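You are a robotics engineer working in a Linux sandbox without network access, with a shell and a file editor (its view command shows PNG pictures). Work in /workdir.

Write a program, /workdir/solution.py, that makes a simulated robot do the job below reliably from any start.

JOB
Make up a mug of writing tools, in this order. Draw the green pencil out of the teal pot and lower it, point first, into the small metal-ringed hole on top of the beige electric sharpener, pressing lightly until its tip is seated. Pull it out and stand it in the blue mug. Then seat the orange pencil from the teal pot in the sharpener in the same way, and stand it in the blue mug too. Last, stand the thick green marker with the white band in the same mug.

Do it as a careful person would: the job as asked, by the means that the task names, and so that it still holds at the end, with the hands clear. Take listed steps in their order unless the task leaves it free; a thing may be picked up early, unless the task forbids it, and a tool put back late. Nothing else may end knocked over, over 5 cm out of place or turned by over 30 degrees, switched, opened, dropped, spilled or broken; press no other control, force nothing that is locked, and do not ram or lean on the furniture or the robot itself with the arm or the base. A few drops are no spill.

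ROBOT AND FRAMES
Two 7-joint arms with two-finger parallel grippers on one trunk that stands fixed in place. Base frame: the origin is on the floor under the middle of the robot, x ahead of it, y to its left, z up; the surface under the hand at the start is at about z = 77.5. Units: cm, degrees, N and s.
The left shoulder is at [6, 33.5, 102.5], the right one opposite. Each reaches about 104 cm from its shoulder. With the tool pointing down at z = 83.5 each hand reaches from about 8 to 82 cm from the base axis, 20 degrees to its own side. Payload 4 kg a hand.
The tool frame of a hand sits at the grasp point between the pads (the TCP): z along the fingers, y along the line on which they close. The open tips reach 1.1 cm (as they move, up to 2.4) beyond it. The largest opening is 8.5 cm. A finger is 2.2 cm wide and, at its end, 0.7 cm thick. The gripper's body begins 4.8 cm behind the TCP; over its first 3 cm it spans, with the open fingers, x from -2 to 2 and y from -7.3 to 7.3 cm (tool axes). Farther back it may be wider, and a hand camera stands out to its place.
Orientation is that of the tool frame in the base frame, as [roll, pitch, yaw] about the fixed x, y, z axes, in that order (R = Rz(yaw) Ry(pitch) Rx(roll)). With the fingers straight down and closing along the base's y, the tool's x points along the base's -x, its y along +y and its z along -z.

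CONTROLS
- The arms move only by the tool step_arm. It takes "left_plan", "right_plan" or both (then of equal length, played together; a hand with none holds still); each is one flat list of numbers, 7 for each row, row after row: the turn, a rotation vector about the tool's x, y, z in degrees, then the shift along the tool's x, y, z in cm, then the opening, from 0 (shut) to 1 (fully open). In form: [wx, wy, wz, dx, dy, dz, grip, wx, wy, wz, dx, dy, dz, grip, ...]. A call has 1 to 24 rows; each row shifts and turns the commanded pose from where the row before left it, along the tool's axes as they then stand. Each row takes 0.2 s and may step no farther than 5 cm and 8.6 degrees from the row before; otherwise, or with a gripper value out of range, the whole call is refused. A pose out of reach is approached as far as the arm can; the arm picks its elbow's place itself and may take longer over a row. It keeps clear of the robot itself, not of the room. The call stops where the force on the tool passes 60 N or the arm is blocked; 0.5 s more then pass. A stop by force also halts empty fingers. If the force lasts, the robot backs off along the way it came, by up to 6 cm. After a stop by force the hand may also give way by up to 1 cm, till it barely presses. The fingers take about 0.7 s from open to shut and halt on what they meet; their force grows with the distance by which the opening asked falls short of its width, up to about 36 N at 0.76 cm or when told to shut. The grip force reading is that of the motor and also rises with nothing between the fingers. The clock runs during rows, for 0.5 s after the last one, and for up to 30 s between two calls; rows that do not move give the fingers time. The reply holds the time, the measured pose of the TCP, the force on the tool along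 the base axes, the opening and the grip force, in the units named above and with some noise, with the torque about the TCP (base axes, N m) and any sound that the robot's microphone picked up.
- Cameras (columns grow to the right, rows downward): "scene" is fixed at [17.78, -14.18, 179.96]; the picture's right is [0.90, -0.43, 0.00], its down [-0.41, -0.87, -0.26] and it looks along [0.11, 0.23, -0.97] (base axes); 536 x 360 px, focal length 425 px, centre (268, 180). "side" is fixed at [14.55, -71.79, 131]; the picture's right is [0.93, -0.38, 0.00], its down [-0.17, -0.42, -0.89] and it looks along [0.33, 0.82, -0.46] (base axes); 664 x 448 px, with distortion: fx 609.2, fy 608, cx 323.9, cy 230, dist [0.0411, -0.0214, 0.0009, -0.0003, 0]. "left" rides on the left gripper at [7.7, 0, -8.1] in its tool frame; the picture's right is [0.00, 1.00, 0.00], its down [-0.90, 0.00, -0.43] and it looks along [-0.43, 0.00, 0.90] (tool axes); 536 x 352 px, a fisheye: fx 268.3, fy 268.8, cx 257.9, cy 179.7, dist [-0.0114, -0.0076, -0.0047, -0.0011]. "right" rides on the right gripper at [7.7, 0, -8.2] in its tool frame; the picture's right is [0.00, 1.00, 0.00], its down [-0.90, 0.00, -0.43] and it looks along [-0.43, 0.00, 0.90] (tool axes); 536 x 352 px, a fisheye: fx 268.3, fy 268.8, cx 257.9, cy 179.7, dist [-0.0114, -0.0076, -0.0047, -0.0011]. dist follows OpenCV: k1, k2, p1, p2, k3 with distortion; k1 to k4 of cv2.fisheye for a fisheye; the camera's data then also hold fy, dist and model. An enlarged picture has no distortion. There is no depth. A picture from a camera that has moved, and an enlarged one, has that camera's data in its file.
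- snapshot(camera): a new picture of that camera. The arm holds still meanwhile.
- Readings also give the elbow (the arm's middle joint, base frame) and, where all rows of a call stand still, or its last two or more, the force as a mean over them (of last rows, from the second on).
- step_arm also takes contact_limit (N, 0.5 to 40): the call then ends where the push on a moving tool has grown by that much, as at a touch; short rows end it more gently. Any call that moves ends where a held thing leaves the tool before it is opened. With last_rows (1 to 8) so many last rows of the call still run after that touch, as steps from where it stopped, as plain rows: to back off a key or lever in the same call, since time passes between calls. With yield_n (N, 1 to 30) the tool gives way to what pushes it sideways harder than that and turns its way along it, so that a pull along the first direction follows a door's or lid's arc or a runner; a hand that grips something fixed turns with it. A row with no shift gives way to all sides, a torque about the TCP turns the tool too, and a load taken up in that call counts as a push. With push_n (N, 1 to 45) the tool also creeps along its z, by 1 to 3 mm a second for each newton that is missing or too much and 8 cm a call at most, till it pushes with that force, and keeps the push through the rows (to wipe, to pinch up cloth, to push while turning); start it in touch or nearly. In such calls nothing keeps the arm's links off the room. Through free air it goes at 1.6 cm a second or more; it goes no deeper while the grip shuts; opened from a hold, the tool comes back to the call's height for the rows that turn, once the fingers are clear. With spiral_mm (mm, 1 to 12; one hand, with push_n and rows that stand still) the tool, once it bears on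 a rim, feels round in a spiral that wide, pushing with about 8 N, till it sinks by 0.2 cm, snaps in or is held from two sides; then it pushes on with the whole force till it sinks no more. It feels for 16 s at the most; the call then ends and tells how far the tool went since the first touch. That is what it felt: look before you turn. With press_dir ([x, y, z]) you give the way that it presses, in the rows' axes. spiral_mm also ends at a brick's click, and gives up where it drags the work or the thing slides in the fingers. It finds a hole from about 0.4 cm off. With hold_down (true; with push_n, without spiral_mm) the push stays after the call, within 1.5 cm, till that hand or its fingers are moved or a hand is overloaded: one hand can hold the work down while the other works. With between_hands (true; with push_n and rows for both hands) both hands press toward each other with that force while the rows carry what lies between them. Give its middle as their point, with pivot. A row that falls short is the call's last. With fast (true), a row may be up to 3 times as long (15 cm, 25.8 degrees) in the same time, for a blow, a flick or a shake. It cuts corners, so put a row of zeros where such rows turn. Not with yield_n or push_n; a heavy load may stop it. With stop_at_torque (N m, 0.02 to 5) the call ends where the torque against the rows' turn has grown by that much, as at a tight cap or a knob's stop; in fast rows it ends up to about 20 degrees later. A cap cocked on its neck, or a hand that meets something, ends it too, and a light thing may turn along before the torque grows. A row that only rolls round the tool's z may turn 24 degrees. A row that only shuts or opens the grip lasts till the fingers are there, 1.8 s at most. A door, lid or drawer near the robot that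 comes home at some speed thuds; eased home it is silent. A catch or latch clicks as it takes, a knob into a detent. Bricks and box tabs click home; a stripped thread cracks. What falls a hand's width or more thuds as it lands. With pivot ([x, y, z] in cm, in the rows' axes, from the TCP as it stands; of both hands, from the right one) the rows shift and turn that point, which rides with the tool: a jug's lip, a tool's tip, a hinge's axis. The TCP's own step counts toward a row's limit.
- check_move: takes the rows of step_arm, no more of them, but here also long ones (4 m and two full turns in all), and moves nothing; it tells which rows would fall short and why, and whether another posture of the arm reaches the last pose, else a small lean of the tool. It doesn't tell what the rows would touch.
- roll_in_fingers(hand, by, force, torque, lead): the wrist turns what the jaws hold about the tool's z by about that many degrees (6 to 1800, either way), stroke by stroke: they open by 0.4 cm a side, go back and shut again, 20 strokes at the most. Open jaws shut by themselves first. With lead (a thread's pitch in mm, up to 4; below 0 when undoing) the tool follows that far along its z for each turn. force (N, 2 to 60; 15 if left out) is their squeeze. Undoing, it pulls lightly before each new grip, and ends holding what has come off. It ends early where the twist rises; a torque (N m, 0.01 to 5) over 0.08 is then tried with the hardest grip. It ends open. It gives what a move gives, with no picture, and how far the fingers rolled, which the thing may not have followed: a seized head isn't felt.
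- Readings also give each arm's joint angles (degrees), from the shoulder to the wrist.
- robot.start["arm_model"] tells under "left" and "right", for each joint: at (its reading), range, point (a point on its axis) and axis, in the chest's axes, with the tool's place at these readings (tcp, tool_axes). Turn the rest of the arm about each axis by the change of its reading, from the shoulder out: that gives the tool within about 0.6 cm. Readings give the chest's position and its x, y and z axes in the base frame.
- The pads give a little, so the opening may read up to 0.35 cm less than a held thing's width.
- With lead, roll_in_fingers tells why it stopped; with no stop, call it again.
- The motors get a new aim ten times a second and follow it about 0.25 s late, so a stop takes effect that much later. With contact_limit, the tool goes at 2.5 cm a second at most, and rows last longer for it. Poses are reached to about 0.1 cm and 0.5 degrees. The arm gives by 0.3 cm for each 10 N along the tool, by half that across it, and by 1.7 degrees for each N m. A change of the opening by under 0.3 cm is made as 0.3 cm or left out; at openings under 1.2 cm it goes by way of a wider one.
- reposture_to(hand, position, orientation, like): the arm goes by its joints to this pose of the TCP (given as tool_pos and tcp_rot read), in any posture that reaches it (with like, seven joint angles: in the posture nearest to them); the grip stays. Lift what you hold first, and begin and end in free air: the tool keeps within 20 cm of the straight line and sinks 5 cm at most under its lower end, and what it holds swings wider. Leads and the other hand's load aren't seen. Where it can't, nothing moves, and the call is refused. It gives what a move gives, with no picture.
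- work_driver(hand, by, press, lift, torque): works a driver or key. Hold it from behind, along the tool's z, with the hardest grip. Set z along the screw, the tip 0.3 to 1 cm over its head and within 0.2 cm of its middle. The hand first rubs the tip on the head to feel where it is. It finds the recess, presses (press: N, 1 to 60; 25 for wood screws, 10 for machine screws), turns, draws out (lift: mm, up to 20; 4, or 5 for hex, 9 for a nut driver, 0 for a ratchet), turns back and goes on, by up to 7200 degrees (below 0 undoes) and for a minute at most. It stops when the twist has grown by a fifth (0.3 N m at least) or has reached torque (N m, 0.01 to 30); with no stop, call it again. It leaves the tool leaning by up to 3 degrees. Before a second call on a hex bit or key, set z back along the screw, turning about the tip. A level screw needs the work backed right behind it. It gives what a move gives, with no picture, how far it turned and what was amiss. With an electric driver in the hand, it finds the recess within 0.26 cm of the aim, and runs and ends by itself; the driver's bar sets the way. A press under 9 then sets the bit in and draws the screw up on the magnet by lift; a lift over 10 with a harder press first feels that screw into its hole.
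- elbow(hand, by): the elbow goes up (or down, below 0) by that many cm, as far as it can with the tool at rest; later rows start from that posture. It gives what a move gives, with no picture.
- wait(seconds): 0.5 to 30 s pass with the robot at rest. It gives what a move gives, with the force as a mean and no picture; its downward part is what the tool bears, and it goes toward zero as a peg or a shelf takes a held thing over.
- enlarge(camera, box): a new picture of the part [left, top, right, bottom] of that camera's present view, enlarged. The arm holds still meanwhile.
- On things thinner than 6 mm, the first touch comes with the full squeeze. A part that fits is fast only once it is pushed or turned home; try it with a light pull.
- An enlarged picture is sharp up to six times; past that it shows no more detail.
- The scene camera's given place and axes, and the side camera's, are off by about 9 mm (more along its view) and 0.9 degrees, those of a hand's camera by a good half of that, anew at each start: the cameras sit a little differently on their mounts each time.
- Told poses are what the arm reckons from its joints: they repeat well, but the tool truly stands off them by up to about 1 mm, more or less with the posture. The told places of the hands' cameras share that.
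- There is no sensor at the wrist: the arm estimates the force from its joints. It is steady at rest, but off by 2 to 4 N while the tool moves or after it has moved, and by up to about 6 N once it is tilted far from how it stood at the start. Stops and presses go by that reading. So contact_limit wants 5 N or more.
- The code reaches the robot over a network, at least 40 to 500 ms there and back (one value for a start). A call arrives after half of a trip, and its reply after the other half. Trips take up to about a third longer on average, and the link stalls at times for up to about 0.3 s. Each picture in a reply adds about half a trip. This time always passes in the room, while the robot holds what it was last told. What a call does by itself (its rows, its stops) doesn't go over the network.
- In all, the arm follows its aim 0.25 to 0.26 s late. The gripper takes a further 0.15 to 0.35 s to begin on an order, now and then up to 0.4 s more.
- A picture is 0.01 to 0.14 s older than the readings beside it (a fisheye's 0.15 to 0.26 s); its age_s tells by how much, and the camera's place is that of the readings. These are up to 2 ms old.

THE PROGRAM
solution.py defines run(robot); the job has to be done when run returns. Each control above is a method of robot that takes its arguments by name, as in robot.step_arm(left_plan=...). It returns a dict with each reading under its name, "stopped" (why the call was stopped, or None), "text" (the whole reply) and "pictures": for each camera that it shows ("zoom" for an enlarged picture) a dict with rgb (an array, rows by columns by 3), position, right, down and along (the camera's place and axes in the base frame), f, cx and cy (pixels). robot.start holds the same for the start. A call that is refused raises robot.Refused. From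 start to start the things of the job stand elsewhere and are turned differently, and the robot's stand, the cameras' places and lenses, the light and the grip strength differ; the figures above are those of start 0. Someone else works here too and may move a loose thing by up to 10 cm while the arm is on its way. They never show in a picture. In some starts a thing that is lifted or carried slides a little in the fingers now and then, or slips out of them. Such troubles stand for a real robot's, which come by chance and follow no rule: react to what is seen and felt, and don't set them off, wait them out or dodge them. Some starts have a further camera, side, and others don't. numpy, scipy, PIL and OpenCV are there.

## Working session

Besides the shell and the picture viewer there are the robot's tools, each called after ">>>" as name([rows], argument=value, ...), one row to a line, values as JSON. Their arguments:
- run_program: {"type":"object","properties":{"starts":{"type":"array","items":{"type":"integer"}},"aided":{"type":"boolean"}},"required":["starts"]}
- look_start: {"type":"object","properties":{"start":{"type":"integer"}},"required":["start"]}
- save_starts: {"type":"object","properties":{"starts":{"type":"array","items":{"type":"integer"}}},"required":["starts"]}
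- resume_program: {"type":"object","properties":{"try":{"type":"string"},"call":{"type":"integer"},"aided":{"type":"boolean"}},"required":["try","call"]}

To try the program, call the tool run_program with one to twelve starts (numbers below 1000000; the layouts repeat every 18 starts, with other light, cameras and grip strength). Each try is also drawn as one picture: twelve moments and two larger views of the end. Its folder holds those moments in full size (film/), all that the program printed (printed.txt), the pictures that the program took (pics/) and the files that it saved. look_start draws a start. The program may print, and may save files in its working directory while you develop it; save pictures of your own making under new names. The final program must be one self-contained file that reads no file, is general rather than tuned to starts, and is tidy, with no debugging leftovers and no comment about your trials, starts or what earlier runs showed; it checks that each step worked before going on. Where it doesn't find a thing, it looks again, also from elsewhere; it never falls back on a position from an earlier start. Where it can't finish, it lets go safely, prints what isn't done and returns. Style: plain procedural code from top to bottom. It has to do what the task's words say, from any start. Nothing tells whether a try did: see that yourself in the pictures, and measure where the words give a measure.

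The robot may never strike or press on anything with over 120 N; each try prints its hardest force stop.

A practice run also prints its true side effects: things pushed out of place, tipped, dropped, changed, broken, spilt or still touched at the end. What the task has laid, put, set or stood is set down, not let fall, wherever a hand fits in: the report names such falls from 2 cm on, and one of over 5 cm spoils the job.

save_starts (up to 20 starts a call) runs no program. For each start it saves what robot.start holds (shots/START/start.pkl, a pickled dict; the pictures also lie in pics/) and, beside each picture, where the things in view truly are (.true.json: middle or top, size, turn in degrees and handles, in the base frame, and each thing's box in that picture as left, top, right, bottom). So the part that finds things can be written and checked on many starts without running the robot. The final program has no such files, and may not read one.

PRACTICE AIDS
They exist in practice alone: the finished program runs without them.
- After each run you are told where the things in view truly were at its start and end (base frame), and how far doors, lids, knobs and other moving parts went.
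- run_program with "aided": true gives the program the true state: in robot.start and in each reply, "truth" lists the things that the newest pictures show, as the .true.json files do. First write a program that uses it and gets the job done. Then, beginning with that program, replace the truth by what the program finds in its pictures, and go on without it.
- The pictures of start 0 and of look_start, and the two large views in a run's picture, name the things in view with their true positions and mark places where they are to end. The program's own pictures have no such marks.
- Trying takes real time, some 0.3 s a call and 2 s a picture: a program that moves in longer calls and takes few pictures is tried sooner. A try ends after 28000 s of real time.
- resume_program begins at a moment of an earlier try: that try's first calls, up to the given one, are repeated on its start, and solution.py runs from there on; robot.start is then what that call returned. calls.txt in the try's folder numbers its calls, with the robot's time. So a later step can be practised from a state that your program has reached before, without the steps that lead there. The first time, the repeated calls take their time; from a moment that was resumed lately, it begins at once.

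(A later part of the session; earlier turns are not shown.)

```bash
cd /workdir && wc -l src/* && cat src/60_steps*
```

```text
   72 src/10_head.py
  179 src/20_geometry.py
  181 src/30_arms.py
  345 src/40_vision.py
  167 src/50_looking.py
  450 src/60_steps.py
   54 src/90_dev.py
   32 src/95_inject.py
   27 src/96_shift.py
 1507 total


# ---------------------------------------------------------------- picking up

def held_rod():
    return in_room(held["rod"], tool_pose())


def gripping(thing):
    return -0.4 < link["readings"][worker + "_width"] - 2 * thing["radius"] < 0.3


def check_grip():
    if held and not gripping(held["thing"]):
        raise Setback(f"the {held['thing']['name']} left the fingers")


def seen_aside(thing, rod, stretch):
    """How far beside the given rod the hand's camera sees the thing; infinite if it does not."""
    view = look(worker, [rod[0] + along * rod[1] for along in stretch], 2.5)
    trace = trace_rod(thing, view, rod, stretch, (1.0, 1.0))
    if not trace:
        return np.inf, view, None
    return max(np.linalg.norm(np.cross(point - rod[0], rod[1])) for point in trace), view, trace


def grip_is_unchanged():
    """Whether the hand's camera sees the held thing where it is believed to be."""
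    thing, rod = held["thing"], held_rod()
    aside, _, trace = seen_aside(thing, rod, (-2.0, 7.0))
    check_grip()
    return aside < 0.5 and abs((trace[0] - rod[0]) @ rod[1] - thing["paint"][0][0]) < 1.0


def close_on(thing, rod, stretch):
    """Shuts the fingers and makes sure that the right thing is between them."""
    opening = arms[worker]["opening"]
    set_opening(0.0)
    tip, up = (v * [1, 0, 1] for v in in_tool(rod, tool_pose()))
    grip = (tip, unit(up))
    if seen_aside(thing, in_room(grip, tool_pose()), stretch)[0] > 0.9 or not gripping(thing):
        set_opening(opening)
        move_to(shifted(tool_pose(), 3.0 * UP - 4.0 * tool_pose()[1][:, 2]), 1.0)
        raise Setback(f"the fingers missed the {thing['name']}")
    held.update(thing=thing, rod=grip, doubts=0)
    forget_pencil(ends(thing, rod)[1])
    world["travel_height"] = TRAVEL_HEIGHT


def draw_out(thing, rod):
    """Takes a standing pencil by its upper end and draws it out along its own line."""
    tip, up = rod
    top = tip + thing["length"] * up
    others = [pencil for pencil in standing_pencils() if apart(pencil[1], top) > 0.8]
    plans = []
    for turn, opening in itertools.product(range(10, 141, 10), (3.6, 2.4)):
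        axes = turn_onto(UP, up) @ pointing(arm_azimuth(top) + turn, STANDING_SLANT)
        grasp = (tip + STANDING_GRIP * up, axes)
        plan = [shifted(grasp, 3.0 * up - 5.0 * axes[:, 2]), grasp, shifted(grasp, 12.0 * up)]
        balls = swept(hand_balls(opening), plan[:1] + path_through(plan, 1.5))
        gap = min(gap_to_pencils(balls, others), gap_to_furniture(balls), 1.2)
        plans.append((gap + 0.2 * opening - 0.003 * abs(turn - 55) - 0.3 * awkwardness(plan), opening, plan))
    plans.sort(key=lambda entry: -entry[0])
    set_opening(plans[0][1])
    plans = [plan for _, opening, plan in plans if opening == plans[0][1]]
    _, grasp, lifted = plans[travel(worker, plans)]

    aside, view, _ = seen_aside(thing, rod, (10.0, thing["length"]))
    eraser = top - 0.3 * up
    misses = [np.linalg.norm(np.cross(sight_line(view, pixel), eraser - view["position"]))
              for pixel in eraser_pixels(view, eraser)]
    if aside > 0.5 or min(misses, default=np.inf) > 0.5:
        raise Setback(f"the {thing['name']} is not where it was")
    move_to(grasp, 0.5, contact_limit=6)
    close_on(thing, rod, (9.0, 13.5))
    move_to(lifted, 1.5)


def lying_plan(rod, grip):
    grasp = lying_grasp(rod, *grip)
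    return [shifted(grasp, 6.0 * UP), grasp, shifted(grasp, 1.5 * UP)]


def lying_grips(thing, rod):
    """Grips (distance from the tip, slant) that have room on a lying rod, best first.

    The working grip comes first where it fits; with any other the rod has to be laid out afresh.
    """
    working, hand, grips = (LYING_GRIP, LYING_SLANT), hand_balls(2 * thing["radius"] + LYING_PLAY), []
    pencils = [pencil for pencil in standing_pencils() if apart(pencil[1], ends(thing, rod)[1]) > 0.8]
    others = itertools.product(np.arange(2.2, thing["length"] - 1.4, 1.5), (45, 65, 90, 115, -65, -90, -115, -135))
    for grip in [working, *others]:
        plan = lying_plan(rod, grip)
        place, axes = plan[1]
        balls = swept(hand, [shifted(plan[1], height * UP) for height in range(0, 16, 2)])
        gap, back = min(gap_to_pencils(balls, pencils), gap_to_cups(balls), 1.5), min(gap_to_machines(balls), 1.5)
        lowest = np.min(balls[:, 2] - balls[:, 3])
        if gap < -0.5 or lowest < DESK - 0.1 or axes[2, 2] > -0.6 or (grip is working and back < -0.5):
            continue
        failures = sum(apart(place, other) < 2.0 for other in world["tried"])
        score = gap + 0.4 * back - 2.0 * axes[2, 2] - 0.03 * abs(grip[0] - thing["length"] / 2)
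        grips.append((score + 5.0 * (grip is working) - 2.0 * failures - 0.3 * awkwardness(plan), grip))
    return [grip for _, grip in sorted(grips, key=lambda entry: -entry[0])]


def look_again(thing, rod):
    """The lying rod as it is seen from close by."""
    if max(end[2] for end in ends(thing, rod)) > DESK + thing["radius"] + 1.0:
        if seen_aside(thing, rod, (0.0, thing["length"]))[0] < 0.7:
            return rod
    else:
        middle = np.mean(ends(thing, rod), axis=0)
        found = find_lying(thing, look(worker, ends(thing, rod), 3.0), middle, 2.0)
        if found and apart(found[0], middle) < 1.0 and abs(found[1] @ rod[1]) > 0.99:
            return lying_at(thing, found[0], found[1] * np.sign(found[1] @ rod[1]))
    raise Setback(f"the {thing['name']} is not where it was")


def pose_to_rise_from(rod):
    """A pose close by from which the hand and the lying rod in it can rise without catching on a cup or a pencil."""
    balls = np.vstack([hand_balls(1.5), rod_balls(held["thing"], held["rod"])])
    start, choices = shifted(tool_pose(), 1.5 * UP), []
    for distance, turn in itertools.product((0.0, 1.5, 3.0, 4.5), (0, 90, 180, 270)):
        pose = shifted(start, distance * heading(azimuth_of(rod[1]) + turn))
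        rising = swept(balls, [shifted(pose, height * UP) for height in range(20)])
        gap = min(gap_to_pencils(rising, standing_pencils()), gap_to_cups(rising), 1.2)
        choices.append((gap - 0.1 * distance - 0.2 * (turn > 0) - 5.0 * (not within_arms_length(worker, [pose])), pose))
    return max(choices, key=lambda choice: choice[0])[1]


def take_lying(thing, rod):
    """Picks up a rod that lies on the desk or on other things; tells whether the grip is fit for work."""
    set_opening(2 * thing["radius"] + LYING_PLAY)
    grips = lying_grips(thing, rod)
    plans = [lying_plan(rod, grip) for grip in grips]
    number = travel(worker, [[raised(worker, plan[0]), *plan] for plan in plans])
    grip, (over, grasp, _) = grips[number], plans[number]
    world["tried"].append(grasp[0])
    move_to(over, 1.0, contact_limit=8)
    rod = look_again(thing, rod)
    move_to(shifted(lying_grasp(rod, *grip), 1.0 * UP), 0.5, contact_limit=6)
    if feel_along(UP * (-1.0 if thing is MARKER else -1.8), 0.12):
        move_to(shifted(tool_pose(), 0.15 * UP))
    close_on(thing, rod, (0.0, thing["length"]))
    world["tried"].clear()
    move_to(pose_to_rise_from(rod), 0.7)
    return grip == (LYING_GRIP, LYING_SLANT)


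def release(away):
    opening = 2 * held["thing"]["radius"] + RELEASE_PLAY
    held.clear()
    set_opening(opening)
    move_to(away, 1.0)


def lay_down():
    """Lays the held rod on a free part of the desk, turned to suit the right hand's working grip; gives the place."""
    thing, (tip, up), plans = held["thing"], held["rod"], []
    taken_from = np.mean(ends(thing, held_rod()), axis=0)
    for x, y, azimuth in itertools.product((45.0, 49.0, 53.0), range(-16, 17, 8), (90, 115, 140, 165)):
        middle = np.array([x, world["pot"][1] + y, DESK + thing["radius"]])
        rod = lying_at(thing, middle, heading(azimuth))
        axes, next_plan = level_axes(up, rod[1]), lying_plan(rod, ())
        place = rod[0] - axes @ tip
        down = (at_height(place, max(place[2], DESK + 0.1 + fingertip_drop(axes))), axes)
        if apart(middle[:2], taken_from[:2]) > 3.0 and within_arms_length("right", [shifted(next_plan[0], 22.0 * UP)]):
            balls = np.vstack([swept(hand_balls(4.0), [down, *next_plan]), rod_balls(thing, rod)])
            gap = min(gap_to_pencils(balls, standing_pencils()), gap_to_furniture(balls), 4.0)
            score = gap - 0.02 * apart(middle, taken_from) - awkwardness([down])
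            plans.append((score, [shifted(down, 4.0 * UP), down]))
    plans = [plan for _, plan in sorted(plans, key=lambda entry: -entry[0])]
    over, down = plans[travel(worker, plans)]
    feel_along(down[0] - tool_pose()[0], 0.3)
    middle = np.mean(ends(thing, held_rod()), axis=0)
    release(over)
    return middle


def clear_away():
    """Parks the working hand. What it holds is put on a free part of the desk, or else on what is right below."""
    if held and gripping(held["thing"]):
        with contextlib.suppress(Setback):
            lay_down()
    if held and gripping(held["thing"]):
        feel_along((DESK - tool_pose()[0][2]) * UP, 0.5)
        release(shifted(tool_pose(), 10.0 * UP))
    held.clear()
    park(worker)
    set_opening(FULL_OPENING)


def suits_other_hand(thing, rod):
    """Whether the watching hand can take a lying rod in far more ways than the working hand."""
    plans = [lying_plan(rod, grip) for grip in lying_grips(thing, rod)]
    ways = {hand: sum(within_arms_length(hand, [raised(hand, plan[0]), *plan]) for plan in plans) for hand in arms}
    return ways[watcher] > 3 * ways[worker]


def fetch(thing, rod):
    """Has the other hand lay a far rod out for the working hand; gives the place."""
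    park(worker)
    swap_hands()
    try:
        take_lying(thing, rod)
        return lay_down()
    finally:
        persist(clear_away)
        swap_hands()


# ---------------------------------------------------------------- the sharpener

def measure_at_ring():
    """Measures the held rod and the ring together, with both hands' cameras."""
    thing, guess = held["thing"], held_rod()
    points = [world["ring"], guess[0], guess[0] + 10.0 * guess[1]]
    views = [look(hand, points, 3.0) for hand in (worker, watcher)]
    check_grip()
    rings = [find_ring(view, world["ring"], 3.0) for view in views]
    if not all(rings):
        search_for_ring(world["ring"])
        raise Setback("the sharpener's ring was not in view")
    world["ring"] = rings[0][0]
    views[1] = dict(views[1], position=views[1]["position"] + rings[0][0] - rings[1][0])
    for slack in ((0.6, 0.6), (4.0, 1.5)):
        traces = [(view, trace_rod(thing, view, guess, (-2.5, 10.5), slack)) for view in views]
        if all(trace and apart(*trace) > 5.0 for _, trace in traces):
            line = line_from_traces(traces, guess)
            first_paint = along_line(line, views[1], traces[1][1][0])
            held["rod"] = in_tool((line[0] + (first_paint - thing["paint"][0][0]) * line[1], line[1]), tool_pose())
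            return
    raise Setback(f"the {thing['name']} could not be measured in the fingers")


def go_to_sharpener():
    """Holds the rod upright over the ring, with the other camera watching from the side; gives the azimuth."""
    ring = world["ring"]
    azimuths = [arm_azimuth(ring) + turn for turn in (35, 45, 25, 55)]
    plans = [[holding_pose(held["rod"], (ring + height * UP - back * heading(azimuth), UP), azimuth)
              for height, back in ((5.0, 2.5), (-SEAT_DEPTH, 0.0))] for azimuth in azimuths]
    azimuth = azimuths[travel(worker, plans)]
    travel(watcher, [[aiming_pose(watcher, ring + 5.0 * UP, azimuth - across, tilt, 33.0)]
                 for tilt, across in itertools.product((35.0, 25.0, 45.0), (88, 80, 96, 108))])
    measure_at_ring()
    return azimuth


def line_up(azimuth):
    """Brings the tip to just over the middle of the hole."""
    move_to(holding_pose(held["rod"], (world["ring"] + 1.5 * UP, UP), azimuth), 1.0, contact_limit=6)
    for _ in range(3):
        measure_at_ring()
        goal = at_height(world["ring"], SHARPENER_TOP + 0.7)
        if apart(held_rod()[0][:2], goal[:2]) < 0.06 and held_rod()[0][2] < goal[2] + 0.3:
            return
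        if angle_between(held_rod()[1], UP) > 0.8:
            move_to(holding_pose(held["rod"], (goal, UP), azimuth), 0.3)
        for _ in range(4):
            miss = goal - held_rod()[0]
            if np.linalg.norm(miss[:2]) < 0.03 and abs(miss[2]) < 0.2:
                break
            move_to(shifted(tool_pose(), miss), 0.3)


def press_home():
    """Lowers the pencil into the hole and presses lightly; tells whether it met its seat."""
    if feel_along(-1.5 * UP, 0.1) or feel_along((SHARPENER_TOP - SEAT_DEPTH + 0.8 - held_rod()[0][2]) * UP, 0.3):
        return False
    unloaded = upward_force()
    for _ in range(12):
        follow(worker, straight_path(tool_pose(), shifted(tool_pose(), -0.2 * UP), 0.08))
        if upward_force() - unloaded > SEAT_FORCE:
            return upward_force(1.5) - unloaded > SEAT_FORCE / 2
    return False


def seat_in_sharpener():
    azimuth = go_to_sharpener()
    for _ in range(6):
        line_up(azimuth)
        pressed = press_home()
        lowest, before = tool_pose(), held["rod"]
        move_to(shifted(lowest, (SHARPENER_TOP + 2.0 - held_rod()[0][2]) * UP), 0.8)
        measure_at_ring()
        depth = SHARPENER_TOP - max(in_room(rod, lowest)[0][2] for rod in (before, held["rod"]))
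        if pressed and depth > SEAT_DEPTH - 0.6:
            return
    raise Setback(f"the {held['thing']['name']} did not go home in the sharpener")


# ---------------------------------------------------------------- standing things in a cup

def standing_plans(thing, grip, cup, kept_free=None):
    """Ways to stand a rod in a cup, best first, and the room that the best one needs.

    A plan's poses are: high up, just over the rim, down on the floor, and drawn back.
    """
    centre, depth = world[cup["name"]], cup["rim"] - cup["floor"]
    off_centre = cup["bore"] - thing["radius"] - 0.3 - depth * np.tan(np.radians(LEAN_IN_CUP))
    hand, load = hand_balls(2 * thing["radius"] + RELEASE_PLAY), rod_balls(thing, grip)
    pencils, plans = standing_pencils(), []
    for turn, side in itertools.product([*range(10, 141, 13), -25, -40, -55], range(-180, 180, 18)):
        azimuth = arm_azimuth(centre) + turn
        lean = azimuth + 180 + side
        rod = (at_height(centre, cup["floor"]) + off_centre * heading(lean), leaning(lean, LEAN_IN_CUP))
        down = holding_pose(grip, rod, azimuth)
        over, away = shifted(down, (depth + 2.5) * UP), shifted(down, 7.0 * rod[1] - 3.0 * down[1][:, 2])
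        highs = [shifted(over, (world["travel_height"] - cup["rim"] - 2.0) * UP - back * heading(azimuth))
                 for back in (0.0, 8.0)]
        high = next((pose for pose in highs if within_arms_length(worker, [pose, over, down, away])), None)
        if high is None:
            continue
        plan = [high, over, down, away]
        path = [(a[0] + share * (b[0] - a[0]), down[1]) for a, b in zip(plan, plan[1:])
                for share in np.linspace(0.2, 1, 5)]
        hands, loads = swept(hand, path), swept(load, path[:10])
        gaps = [gap_to_pencils(hands, pencils), gap_to_furniture(hands) + 0.5, 2 * gap_to_pencils(loads, pencils) + 1]
        if kept_free is not None:
            gaps.append(gap_to_pencils(kept_free, [ends(thing, rod)]) + 0.5)
        score = np.minimum(gaps, 2.5).sum() + 2 * min(*gaps, 2.5) - 0.004 * (abs(turn - 50) + abs(side))
        plans.append((score - (turn < 0) - awkwardness(plan), plan, np.vstack([hands, loads])))
    if not plans:
        raise Setback(f"the {cup['name']} is out of reach")
    plans.sort(key=lambda entry: -entry[0])
    return [plan for _, plan, _ in plans], plans[0][2]


def room_for_marker():
    lying = (np.array([0.0, 0.0, DESK + MARKER["radius"]]), heading(0.0))
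    return standing_plans(MARKER, in_tool(lying, lying_grasp(lying)), MUG)[1]


def cup_shift(cup):
    """How far the cup is seen from where it was; a cup that has gone is looked for."""
    centre = world[cup["name"]]
    found = find_cup(cup, look(worker, centre, 8.0), centre, 3.0)
    if not found or apart(found[0], centre) > 1.5:
        return None
    world[cup["name"]] = found[0]
    return found[0] - centre


def stand_in(cup):
    """Lowers the held rod to the cup's floor, leaning against the rim, and lets go."""
    park(watcher)
    thing = held["thing"]
    kept_free = room_for_marker() if cup is MUG and thing is not MARKER else None
    plans, _ = standing_plans(thing, held["rod"], cup, kept_free)
    _, over, down, away = plans[travel(worker, plans)]
    if held["doubts"] < 3 and not grip_is_unchanged():
        held["doubts"] += 1
        go_to_sharpener()
        raise Setback(f"the {thing['name']} seemed to have slid and was measured again")
    move_to(over, 1.5, contact_limit=8)
    shift = cup_shift(cup)
    if shift is None:
        search_for_cup(cup, world[cup["name"]])
        raise Setback(f"the {cup['name']} is not where it was")
    over, down, away = (shifted(pose, shift) for pose in (over, down, away))
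    move_to(over, 1.0)
    if not feel_along(down[0] + 1.0 * UP - tool_pose()[0], 0.5, 8.0):
        feel_along(down[0] - 0.1 * UP - tool_pose()[0], 0.15)
    check_grip()
    if held_rod()[0][2] > cup["floor"] + 1.2 or cup_shift(cup) is None:
        move_to(over, 1.0)
        raise Setback(f"the {thing['name']} did not get down into the {cup['name']}")
    release(away)


# ---------------------------------------------------------------- the job

def begin(robot):
    start = robot.start
    link.update(robot=robot, readings=dict(start))
    world.update(pencils={}, tried=[], travel_height=TRAVEL_HEIGHT)
    held.clear()
    for hand in (worker, watcher):
        (place, axes), picture, model = tool_pose(hand), start["pictures"][hand], start["arm_model"][hand]
        joints = np.array(model["point"])
        camera = dict(picture, position=axes.T @ (picture["position"] - place),
                      **{axis: axes.T @ picture[axis] for axis in ("right", "down", "along")})
        plain, desk = with_colours(picture, (0.0, 0.0)), level_grid(at_height(place, DESK), 12.0, 0.5)
        arms[hand] = {
            "opening": FULL_OPENING, "camera": camera, "mount_error": np.zeros(6),
            "desk_colour": [np.nanmedian(sample(picture, plain[name], desk)) for name in ("redness", "blueness")],
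            "shoulder": start["chest position"] + joints[1] @ np.array(start["chest axes"]),
            "length": apart(joints[1], joints[3]) + apart(joints[3], joints[5]),
            "hand_length": apart(joints[5], model["tcp"]),
        }


def survey():
    search_for_cup(POT, tool_pose()[0])
    calibrate_camera()
    search_for_ring(np.array([BACK_ROW_X + 8.0, 0.0, DESK]))
    search_for_cup(MUG, world["pot"] + 25.0 * heading(90.0))


def bring_to_mug(thing, seated, cups):
    """Works on one thing, first sought in these cups, till it is seen standing in the mug or hope is gone."""
    near, lost = world["pot"], 0
    for _ in range(16):
        try:
            if not held:
                park(watcher)
                cup, rod = locate(thing, cups, near)
                if cup is MUG and thing in seated:
                    return True
                if angle_between(rod[1], UP) < 40.0:
                    draw_out(thing, rod)
                elif suits_other_hand(thing, rod):
                    cups, near = [], fetch(thing, rod)
                    continue
                elif not take_lying(thing, rod):
                    cups, near = [], lay_down()
                    continue
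            if thing not in seated:
                seat_in_sharpener()
                seated.append(thing)
            stand_in(MUG)
            cups, near = [MUG], world["mug"]
        except Setback as setback:
            print(f"{thing['name']}: {setback}")
            lost += isinstance(setback, NotFound)
            if held and not gripping(thing):
                cups, near = [POT, MUG], held_rod()[0]
                world["travel_height"] = SHARPENER_TOP - SEAT_DEPTH + PENCIL["length"] + 1.5
                held.clear()
            if lost > 1:
                break
    return False


def run(robot):
    begin(robot)
    to_do, seated = list(JOB), [MARKER]
    if persist(survey):
        while to_do and bring_to_mug(to_do[0], seated, [POT]):
            to_do.pop(0)
    if not to_do:
        persist(lambda: to_do.extend(missing_from_mug()))
        to_do = [thing for thing in to_do if not bring_to_mug(thing, seated, [MUG, POT])]
    persist(lambda: park(watcher))
    persist(clear_away)
    for thing in to_do:
        missed = "stood in the mug" if thing in seated else "seated in the sharpener and stood in the mug"
        print(f"Not done: the {thing['name']} still has to be {missed}.")
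    if not to_do:
        print("Both pencils were seated in the sharpener, and all three things stand in the mug.")
```

```bash
cd /workdir && cat src/95_inject.py src/90_dev.py; ls runs | tail -30; ls runs/016_start0
```

```text
import random
_rng = random.Random(); _drops = [0]; _follow2, _begin, _lay = follow, begin, lay_down
_truth = {}; _quiet = [False]
def begin(robot):
    _begin(robot); _rng.seed(int(robot.start["pictures"]["scene"]["rgb"].sum()) + SEED)
def lay_down():
    _quiet[0] = True
    try: return _lay()
    finally: _quiet[0] = False
def follow(hand, path, **k):
    if hand == "right" and held and not k and len(path) > 12 and _drops[0] < MOST and not _quiet[0] and _rng.random() < CHANCE:
        xs = [i for i in range(1, len(path) - 3) if path[i][0][2] > 97 and XLO < path[i][0][0] < XHI and path[i][0][1] > YLO]
        if xs:
            i = _rng.choice(xs); _drops[0] += 1
            rows = rows_along(hand, path[:i + 3]); rows[i:, 6] = 0.35
            for f in range(0, len(rows), 24): command("step_arm", right_plan=rows[f:f + 24].ravel().tolist())
            set_opening(0.0); command("wait", seconds=2.0)
            _p("INJECTED DROP", held["thing"]["name"], path[i][0])
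            return "test drop"
    return _follow2(hand, path, **k)
SEED, MOST, CHANCE, XLO, XHI = 3, 4, 0.4, 0, 55
_press = press_home; _inhole = [0]
def press_home():
    ok = _press()
    if ok and not _inhole[0] and _rng.random() < HOLE:
        _inhole[0] = 1; _p("INJECTED DROP in hole")
        p = tool_pose(); set_opening(3.0); follow(worker, straight_path(p, shifted(p, 8 * UP - 2 * p[1][:, 2]), 1.0), contact_limit=30); set_opening(0.0)
        raise Setback("test drop")
    return ok
SEED, MOST, CHANCE, XLO, XHI, YLO, HOLE = 12, 2, 0.8, 42, 66, 8, 0


import time, functools, pickle, traceback
np.set_printoptions(precision=2, suppress=True, linewidth=200)
_log = open("dev.txt", "w"); _views = []; _depth = [0]; _calls = [0]
def _p(*a): print("  " * _depth[0], *a, file=_log, flush=True)
def _short(x):
    if isinstance(x, dict): return x.get("name", "view")
    if isinstance(x, (list, tuple)): return "[" + " ".join(_short(y) for y in x[:4]) + "]" if len(x) < 6 else f"<{len(x)}>"
    if isinstance(x, np.ndarray): return str(x) if x.size < 7 else "M"
    if isinstance(x, float): return f"{x:.2f}"
    return "fn" if callable(x) else str(x)
def _wrap(name, deep=True):
    f = globals()[name]
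    @functools.wraps(f)
    def g(*a, **k):
        if deep: _p(name, *map(_short, a)); _depth[0] += 1
        try:
            r = f(*a, **k)
        except Exception as e:
            _p("!!", name, repr(e)); raise
        finally:
            if deep: _depth[0] -= 1
        if r is not None or not deep: _p("->", name, _short(r))
        if name == "measure_at_ring": _p("   grip", held["rod"][0], np.degrees(held["rod"][1]), "tip-ring", held_rod()[0] - world["ring"], "ring", world["ring"])
        if name == "inspect": _p("   pencils", world[a[0]["name"]], [np.round(t, 1) for _, t in world["pencils"][a[0]["name"]]])
        return r
    globals()[name] = g
for _n in ("search_for_cup search_for_ring calibrate_camera inspect locate draw_out take_lying measure_at_ring go_to_sharpener "
           "line_up press_home seat_in_sharpener stand_in bring_to_mug close_on fetch lay_down search_desk look_again").split(): _wrap(_n)
for _n in "find_cup find_ring find_lying fit_mount find_standing marker_stands_in missing_from_mug measure_loose lying_grips upward_force grip_is_unchanged seen_aside cup_shift".split(): _wrap(_n, False)
_look, _follow, _reach, _run = look, follow, in_reach, run
def look(hand, points, margin):
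    v = _look(hand, points, margin)
    _views.append((hand, {k: x for k, x in v.items() if k not in ("redness", "blueness")}, arms[hand]["desk_colour"], tool_pose(), dict(held), {k: x for k, x in world.items()}))
    _p("look", len(_views) - 1, hand); return v
def follow(hand, path, **k):
    s = _follow(hand, path, **k); r = link["readings"]; P, Q = tool_pose(hand)
    extra = [l for l in r["text"].split("\n") if "heard" in l]
    _p("mv", hand[0], len(path), P, f"az{azimuth_of(Q[:, 2]):.0f} t{angle_between(Q[:, 2], -UP):.0f}", np.round(r[hand + "_joint angles"]).astype(int), "w", r[hand + "_width"], "t", r["clock"], s or "", *extra)
    return s
_command = command
def command(name, **k):
    r = _command(name, **k)
    if name in ("elbow", "reposture_to"): _p("##", name, np.round(r[k["hand"] + "_joint angles"]).astype(int), r[k["hand"] + "_tool_pos"], "t", r["clock"], r["stopped"])
    return r
def in_reach(hand, path):
    ok = _reach(hand, path)
    if not ok: _p("unreachable", hand, path[-1][0])
    return ok
def run(robot):
    try: _run(robot)
    except Exception: _p(traceback.format_exc()); raise
    finally: pickle.dump(_views, open("views.pkl", "wb"))
010_start13
010_start4
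010_start9
011_start13
011_start2
011_start9
012_start13
012_start2
012_start9
013_start13
013_start2
013_start6
014_start7200
014_start7201
014_start7202
014_start7203
014_start7204
014_start7205
014_start7206
014_start7207
014_start7208
015_start0
015_start10
015_start11
015_start14
015_start17
016_start0
016_start13
016_start3
016_start6
calls.txt
dev.txt
film
film.png
pics
printed.txt
solution.py
views.pkl
```

```bash
cd /workdir && cat src/10_head.py src/20_geometry.py src/30_arms.py
```

```text
"""Make up a mug of writing tools.

The right hand does the work. The left hand carries a second camera, and
fetches a thing that has come to lie beyond the right hand's reach.
Lengths are in cm, angles in degrees and forces in N, all in the base frame.
A pose is a pair: the place of the TCP and the matrix of the tool's axes.
A rod (a pencil or the marker) is a pair: its lower tip and the unit vector
from there towards its upper end.
"""
import contextlib
import itertools

import cv2
import numpy as np
from scipy.ndimage import map_coordinates
from scipy.optimize import least_squares
from scipy.spatial.transform import Rotation

UP = np.array([0.0, 0.0, 1.0])

DESK = 77.5
TRAVEL_HEIGHT = DESK + 20.5
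BACK_ROW_X, BACK_ROW_TOP = 60.0, DESK + 16.0
LOOKOUTS = [np.array([x, y, DESK + 5.0]) for x in (35.0, 65.0) for y in (-35.0, -10.0, 15.0, 40.0)]

PARKING = {"left": [(42.0, 66.0), (45.0, 58.0), (45.0, 30.0)], "right": [(45.0, -45.0), (45.0, -30.0)]}

POT = {"name": "pot", "colour": "teal", "radius": 4.0, "bore": 3.6, "rim": DESK + 10.0, "floor": DESK + 0.5}
MUG = {"name": "mug", "colour": "blue", "radius": 3.9, "bore": 3.5, "rim": DESK + 9.5, "floor": DESK + 0.7}
MUG_HANDLE = 7.7
SHARPENER_TOP = DESK + 10.0
SEAT_DEPTH, SEAT_FORCE = 5.0, 4.0
RING_HEIGHT, RING_RADIUS, RING_WIDTH = SHARPENER_TOP + 0.1, 1.15, 0.56

# "paint" lists the coloured stretches, measured from the tip.
PENCIL = {"length": 17.6, "radius": 0.38, "paint": [(1.7, 16.0)]}
GREEN_PENCIL = dict(PENCIL, name="green pencil", colour="green")
ORANGE_PENCIL = dict(PENCIL, name="orange pencil", colour="orange")
MARKER = {"name": "marker", "colour": "green", "length": 13.0, "radius": 0.75,
          "paint": [(0.0, 6.7), (10.2, 13.0)]}
JOB = [GREEN_PENCIL, ORANGE_PENCIL, MARKER]

# How far from its tip a rod is gripped, and the angle between it and the fingers.
STANDING_GRIP, STANDING_SLANT = 14.8, 32.0
LYING_GRIP, LYING_SLANT = 12.4, 45.0
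# How much wider than a rod the fingers stand to take it off the desk, and to let it go.
LYING_PLAY, RELEASE_PLAY = 2.6, 1.6
FULL_OPENING, FINGER_REACH, FINGER_WIDTH = 8.5, 2.4, 2.2
LEAN_IN_CUP = 9.0

# Limits on log(red / green) and log(blue / green), relative to the colour of the desk.
COLOURS = {
    "green": ((-1.0, -0.2), (-0.7, -0.06)),
    "teal": ((-1.5, -0.25), (0.0, 0.27)),
    "blue": ((-1.5, -0.06), (0.36, 1.5)),
    "orange": ((0.24, 0.62), (-1.5, -0.22)),
    "pink": ((0.19, 0.5), (-0.08, 0.17)),
}

worker, watcher = "right", "left"
link = {}       # the robot and its latest readings
arms = {}       # for each hand: its opening, its reach and its camera
world = {}      # where the pot, the mug, the pencils in them and the sharpener's ring were seen
held = {}       # the thing in the hand, its rod in tool axes, and how often that was in doubt


class Setback(Exception):
    """A step did not work out, so things have to be looked at afresh."""


class NotFound(Setback):
    """A thing was looked for all over the desk in vain."""


# ---------------------------------------------------------------- geometry

def unit(v):
    return np.asarray(v, float) / np.linalg.norm(v)


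def apart(a, b):
    return float(np.linalg.norm(np.asarray(a) - b))


def heading(azimuth):
    a = np.radians(azimuth)
    return np.stack([np.cos(a), np.sin(a), np.zeros_like(a)], -1)


def azimuth_of(v):
    return float(np.degrees(np.arctan2(v[1], v[0])))


def leaning(azimuth, lean):
    return heading(azimuth) * np.sin(np.radians(lean)) + UP * np.cos(np.radians(lean))


def angle_between(a, b):
    return float(np.degrees(np.arctan2(np.linalg.norm(np.cross(a, b)), np.dot(a, b))))


def at_height(point, z):
    return np.array([point[0], point[1], z])


def turn_onto(a, b):
    """The smallest rotation that takes direction a to direction b."""
    axis = np.cross(a, b)
    axis = axis / max(np.linalg.norm(axis), 1e-9)
    return Rotation.from_rotvec(axis * angle_between(a, b), degrees=True).as_matrix()


def pointing(azimuth, tilt):
    """Tool axes with the fingers tilted from straight down towards an azimuth, camera behind."""
    z, y = leaning(azimuth, 180.0 - tilt), heading(azimuth + 90.0)
    return np.column_stack([np.cross(y, z), y, z])


def shifted(pose, offset):
    return pose[0] + offset, pose[1]


def in_room(rod, pose):
    return pose[0] + pose[1] @ rod[0], pose[1] @ rod[1]


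def in_tool(rod, pose):
    return pose[1].T @ (rod[0] - pose[0]), pose[1].T @ rod[1]


def ends(thing, rod):
    return rod[0], rod[0] + thing["length"] * rod[1]


def lying_at(thing, middle, up):
    return middle - up * thing["length"] / 2, up


def holding_pose(grip, rod, azimuth):
    """The pose that puts a gripped rod (in tool axes) where the other rod is."""
    axes = pointing(azimuth, angle_between(-grip[1], UP))
    axes = turn_onto(axes @ grip[1], rod[1]) @ axes
    return rod[0] - axes @ grip[0], axes


def level_axes(gripped_up, up):
    """Tool axes that turn a gripped rod to a direction, with the hand on top and the fingers closing level."""
    closing = -np.sign(gripped_up[0]) * unit(np.cross(UP, up))
    return Rotation.align_vectors([up, closing], [gripped_up, [0.0, 1.0, 0.0]])[0].as_matrix()


def fingertip_drop(axes):
    """How far the shut fingers reach below the TCP."""
    return FINGER_REACH * -axes[2, 2] + FINGER_WIDTH / 2 * abs(axes[2, 0])


def lying_grasp(rod, along=LYING_GRIP, slant=LYING_SLANT):
    """The pose that takes a lying rod from above; with a slant over 0 the camera is on the side of the tip."""
    axes, point = level_axes(-leaning(0.0, slant), rod[1]), rod[0] + along * rod[1]
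    return at_height(point, max(DESK + 0.12, point[2] - 1.0) + fingertip_drop(axes)), axes


def roll_between(start, goal):
    """The turn about the tool's z, in radians, that is left once that axis has been swung over."""
    swung = turn_onto(start[:, 2], goal[:, 2]) @ start
    return Rotation.from_matrix(swung.T @ goal).as_rotvec()[2]


def straight_path(start, goal, step=3.0, long_way=False):
    """Poses from just after start to goal; the tool rolls the short or the long way round."""
    swing = Rotation.from_matrix(turn_onto(start[1][:, 2], goal[1][:, 2]))
    roll = roll_between(start[1], goal[1])
    roll -= long_way * np.sign(roll) * 2 * np.pi
    count = int(max(apart(start[0], goal[0]) / step, np.degrees(np.hypot(swing.magnitude(), roll)) / 7.5)) + 1
    return [(start[0] + share * (goal[0] - start[0]),
             Rotation.from_rotvec(share * swing.as_rotvec()).as_matrix() @ start[1]
             @ Rotation.from_rotvec(share * roll * UP).as_matrix())
            for share in np.arange(1, count + 1) / count]


def path_through(poses, step=3.0):
    return [pose for a, b in zip(poses, poses[1:]) for pose in straight_path(a, b, step)]


def closest_to_lines(origins, directions):
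    """The point nearest to several lines, and its distance from each."""
    across = [np.eye(3) - np.outer(d, d) for d in directions]
    point = np.linalg.lstsq(sum(across), sum(a @ o for a, o in zip(across, origins)), rcond=None)[0]
    return point, np.array([np.linalg.norm(a @ (point - o)) for a, o in zip(across, origins)])


def distance_to_segment(points, a, b):
    share = np.clip((points - a) @ (b - a) / np.dot(b - a, b - a), 0, 1)
    return np.linalg.norm(points - a - share[..., None] * (b - a), axis=-1)


# ---------------------------------------------------------------- keeping clear

def hand_balls(opening):
    """Balls (x, y, z, radius) in tool axes that cover the fingers, the camera and the wrist."""
    balls = [(8.3, 0.0, -9.5, 2.9), (5.0, 0.0, -11.0, 2.5), (-5.5, 0.0, -10.0, 2.0)]
    balls += [(0.0, 0.0, z, 4.6) for z in range(-11, -33, -4)]
    for side in (-1, 1):
        balls += [(x, side * (opening / 2 + 0.35), z, 0.55) for x in (-0.6, 0.6) for z in (1.8, 0.6, -0.6)]
        balls += [(0.0, side * (opening / 2 + 1.4), z, 1.5) for z in (-2.2, -4.0)]
        balls += [(0.0, side * y, -6.8, 2.3) for y in (1.5, 4.5)] + [(5.5, side * 2.5, -17.5, 3.0)]
    return np.array(balls)


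def rod_balls(thing, rod):
    return np.array([[*(rod[0] + along * rod[1]), thing["radius"]] for along in np.linspace(0, thing["length"], 16)])


def swept(balls, poses):
    return np.vstack([np.column_stack([place + balls[:, :3] @ axes.T, balls[:, 3]]) for place, axes in poses])


def gap_to_pencils(balls, pencils):
    gaps = [distance_to_segment(balls[:, :3], foot, top) - balls[:, 3] - PENCIL["radius"] for foot, top in pencils]
    return float(np.min(gaps)) if gaps else np.inf


def gap_to_block(balls, aside, top):
    """The smallest gap between the balls and a block on the desk that they stand aside of by so much."""
    above = balls[:, 2] - top
    gaps = np.where((aside > 0) & (above > 0), np.hypot(aside, above), np.maximum(aside, above))
    return float(np.min(gaps - balls[:, 3]))


def gap_to_cups(balls):
    outlines = ((POT, POT["radius"], POT["rim"]), (MUG, MUG["radius"], MUG["rim"]), (MUG, MUG_HANDLE, MUG["rim"] - 1.5))
    return min(gap_to_block(balls, np.linalg.norm(balls[:, :2] - world[cup["name"]][:2], axis=1) - radius, top)
               for cup, radius, top in outlines)


def gap_to_machines(balls):
    return gap_to_block(balls, BACK_ROW_X - balls[:, 0], BACK_ROW_TOP)


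def gap_to_furniture(balls):
    return min(gap_to_cups(balls), gap_to_machines(balls))


def standing_pencils():
    return [(world[name] + foot, world[name] + top) for name, pencils in world["pencils"].items()
            for foot, top in pencils]


def forget_pencil(top):
    world["pencils"] = {name: [(foot, end) for foot, end in pencils if apart(world[name] + end, top) > 0.8]
                        for name, pencils in world["pencils"].items()}


# ---------------------------------------------------------------- moving the arms

def command(name, **arguments):
    try:
        reply = getattr(link["robot"], name)(**arguments)
    except link["robot"].Refused as refusal:
        raise Setback(f"{name} was refused: {refusal}")
    link["readings"].update(reply)
    return reply


def persist(step, tries=3):
    """Tries a step till it goes through; tells whether it did."""
    for _ in range(tries):
        try:
            step()
            return True
        except Setback as setback:
            print(setback)
    return False


def tool_pose(hand=None):
    readings, hand = link["readings"], hand or worker
    return (np.array(readings[hand + "_tool_pos"], float),
            Rotation.from_euler("xyz", readings[hand + "_tcp_rot"], degrees=True).as_matrix())


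def rows_along(hand, path):
    poses = [tool_pose(hand)] + path
    return np.array([[*Rotation.from_matrix(a[1].T @ b[1]).as_rotvec(degrees=True), *(a[1].T @ (b[0] - a[0])),
                      arms[hand]["opening"] / FULL_OPENING] for a, b in zip(poses, poses[1:])])


def follow(hand, path, **limits):
    """Moves along a path; gives the reason if the arm was stopped on the way."""
    rows = rows_along(hand, path)
    for first in range(0, len(rows), 24):
        plan = {hand + "_plan": rows[first:first + 24].ravel().tolist()}
        stopped = command("step_arm", **plan, **limits)["stopped"]
        if stopped:
            return stopped
    return None


def complete(hand, path, **limits):
    stopped = follow(hand, path, **limits)
    if stopped or apart(tool_pose(hand)[0], path[-1][0]) > 1.5:
        raise Setback(stopped or f"the {hand} hand fell short")


def move_to(pose, step=3.0, **limits):
    complete(worker, straight_path(tool_pose(), pose, step), **limits)


def feel_along(offset, step, force=5.0):
    """Moves the hand slowly by an offset; tells whether it met something on the way."""
    path = straight_path(tool_pose(), shifted(tool_pose(), offset), step)
    return follow(worker, path, contact_limit=force) is not None


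def set_opening(opening):
    arms[worker]["opening"] = opening
    follow(worker, [tool_pose()] * 2)


def upward_force(seconds=0.5):
    return command("wait", seconds=seconds)[worker + "_mean force"][2]


def arm_azimuth(point):
    return azimuth_of(point - arms[worker]["shoulder"])


def wrist_place(hand, pose):
    return pose[0] - arms[hand]["hand_length"] * pose[1][:, 2]


def within_arms_length(hand, poses):
    arm = arms[hand]
    return all(25.5 < apart(wrist_place(hand, pose), arm["shoulder"]) < arm["length"] - 1.5 for pose in poses)


def wrist_angles(hand, pose):
    """About how far the wrist is bent and how far it is rolled at a pose, with the elbow on top."""
    reach = wrist_place(hand, pose) - arms[hand]["shoulder"]
    bend = np.arccos(min(np.linalg.norm(reach) / arms[hand]["length"], 1.0))
    forearm = pose[1].T @ Rotation.from_rotvec(bend * unit(np.cross(UP, reach))).apply(reach)
    return angle_between(forearm, UP), azimuth_of(forearm)


def awkwardness(poses):
    """Grows from 0 as the wrist nears the trunk, or gets so straight that its joints have to spin."""
    bend = min(wrist_angles(worker, pose)[0] for pose in poses)
    ahead = min(wrist_place(worker, pose)[0] for pose in poses)
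    return max(0.0, 40.0 - bend) / 10.0 + max(0.0, 18.0 - ahead) / 4.0


def in_reach(hand, path):
    picked = [path[i] for i in np.unique(np.rint(np.linspace(0, len(path) - 1, 24)).astype(int))]
    try:
        reply = link["robot"].check_move(**{hand + "_plan": rows_along(hand, picked).ravel().tolist()})
    except link["robot"].Refused:
        return False
    return "every row is in reach" in reply["text"]


def raised(hand, pose, load=None):
    """The pose, lifted as far as needed for the hand and its load to pass over everything."""
    balls = hand_balls(arms[hand]["opening"])
    if load:
        balls = np.vstack([balls, rod_balls(load["thing"], load["rod"])])
    balls = swept(balls, [pose])
    return shifted(pose, UP * max(0.0, world["travel_height"] - np.min(balls[:, 2] - balls[:, 3])))


def high_path(hand, goal, long_way):
    start = tool_pose(hand)
    poses = [start] + straight_path(start, goal, long_way=long_way)
    poses = [start] + [raised(hand, pose, held if hand == worker else None) for pose in poses] + [goal]
    distinct = [b for a, b in zip(poses, poses[1:]) if apart(a[0], b[0]) + apart(a[1], b[1]) > 1e-3]
    return path_through([start] + (distinct or [goal]), 4.0)


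def ways_round(hand, goal):
    """The two ways to roll the wrist to the goal, the one that suits its last joint first."""
    start = tool_pose(hand)
    rolls = [wrist_angles(hand, pose)[1] for pose in [start] + straight_path(start, goal)]
    long_first = abs(np.unwrap([link["readings"][hand + "_joint angles"][6], *rolls], period=360.0)[-1]) > 180.0
    return long_first, not long_first


def first_route(hand, numbered_plans):
    for number, plan in numbered_plans:
        for long_way in ways_round(hand, plan[0]):
            path = high_path(hand, plan[0], long_way)
            if in_reach(hand, path + path_through(plan)):
                return number, path
    return None


def unwind_arm():
    """Takes the working arm to an easy posture high over the desk."""
    move_to(shifted(raised(worker, tool_pose(), held), 6.0 * UP))
    place = np.array([42.0, 0.15 * arms[worker]["shoulder"][1], DESK + (40.0 if held else 32.0)])
    azimuth = arm_azimuth(place)
    command("reposture_to", hand=worker, position=place.tolist(),
            orientation=Rotation.from_matrix(pointing(azimuth + 42.0, 25.0)).as_euler("xyz", degrees=True).tolist(),
            like=[azimuth - 18.0, 10.0, 0.0, 95.0, -20.0, 60.0, -120.0])


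def travel(hand, plans):
    """Goes over everything to the start of the first plan whose poses are all in reach; gives its number."""
    plans = [(number, plan) for number, plan in enumerate(plans) if within_arms_length(hand, plan)][:24]
    angles = link["readings"][hand + "_joint angles"]
    if hand == worker and (angles[5] < 0.0 or abs(angles[0]) > 120.0):
        with contextlib.suppress(Setback):
            unwind_arm()
    elif hand == worker and abs(angles[2]) > 25.0:
        command("elbow", hand=hand, by=25.0)
    route = first_route(hand, plans[:4] if hand == worker else plans)
    if plans and not route and hand == worker:
        unwind_arm()
        route = first_route(hand, plans)
    if not route:
        raise Setback(f"the {hand} hand cannot reach")
    complete(hand, route[1])
    return route[0]


def park(hand):
    places = [np.array([x, y, DESK + 41.0]) for x, y in PARKING[hand]]
    if apart(tool_pose(hand)[0], places[0]) > 2.0:
        travel(hand, [[(place, pointing(50.0, 0.0))] for place in places])


def swap_hands():
    global worker, watcher
    worker, watcher = watcher, worker
```

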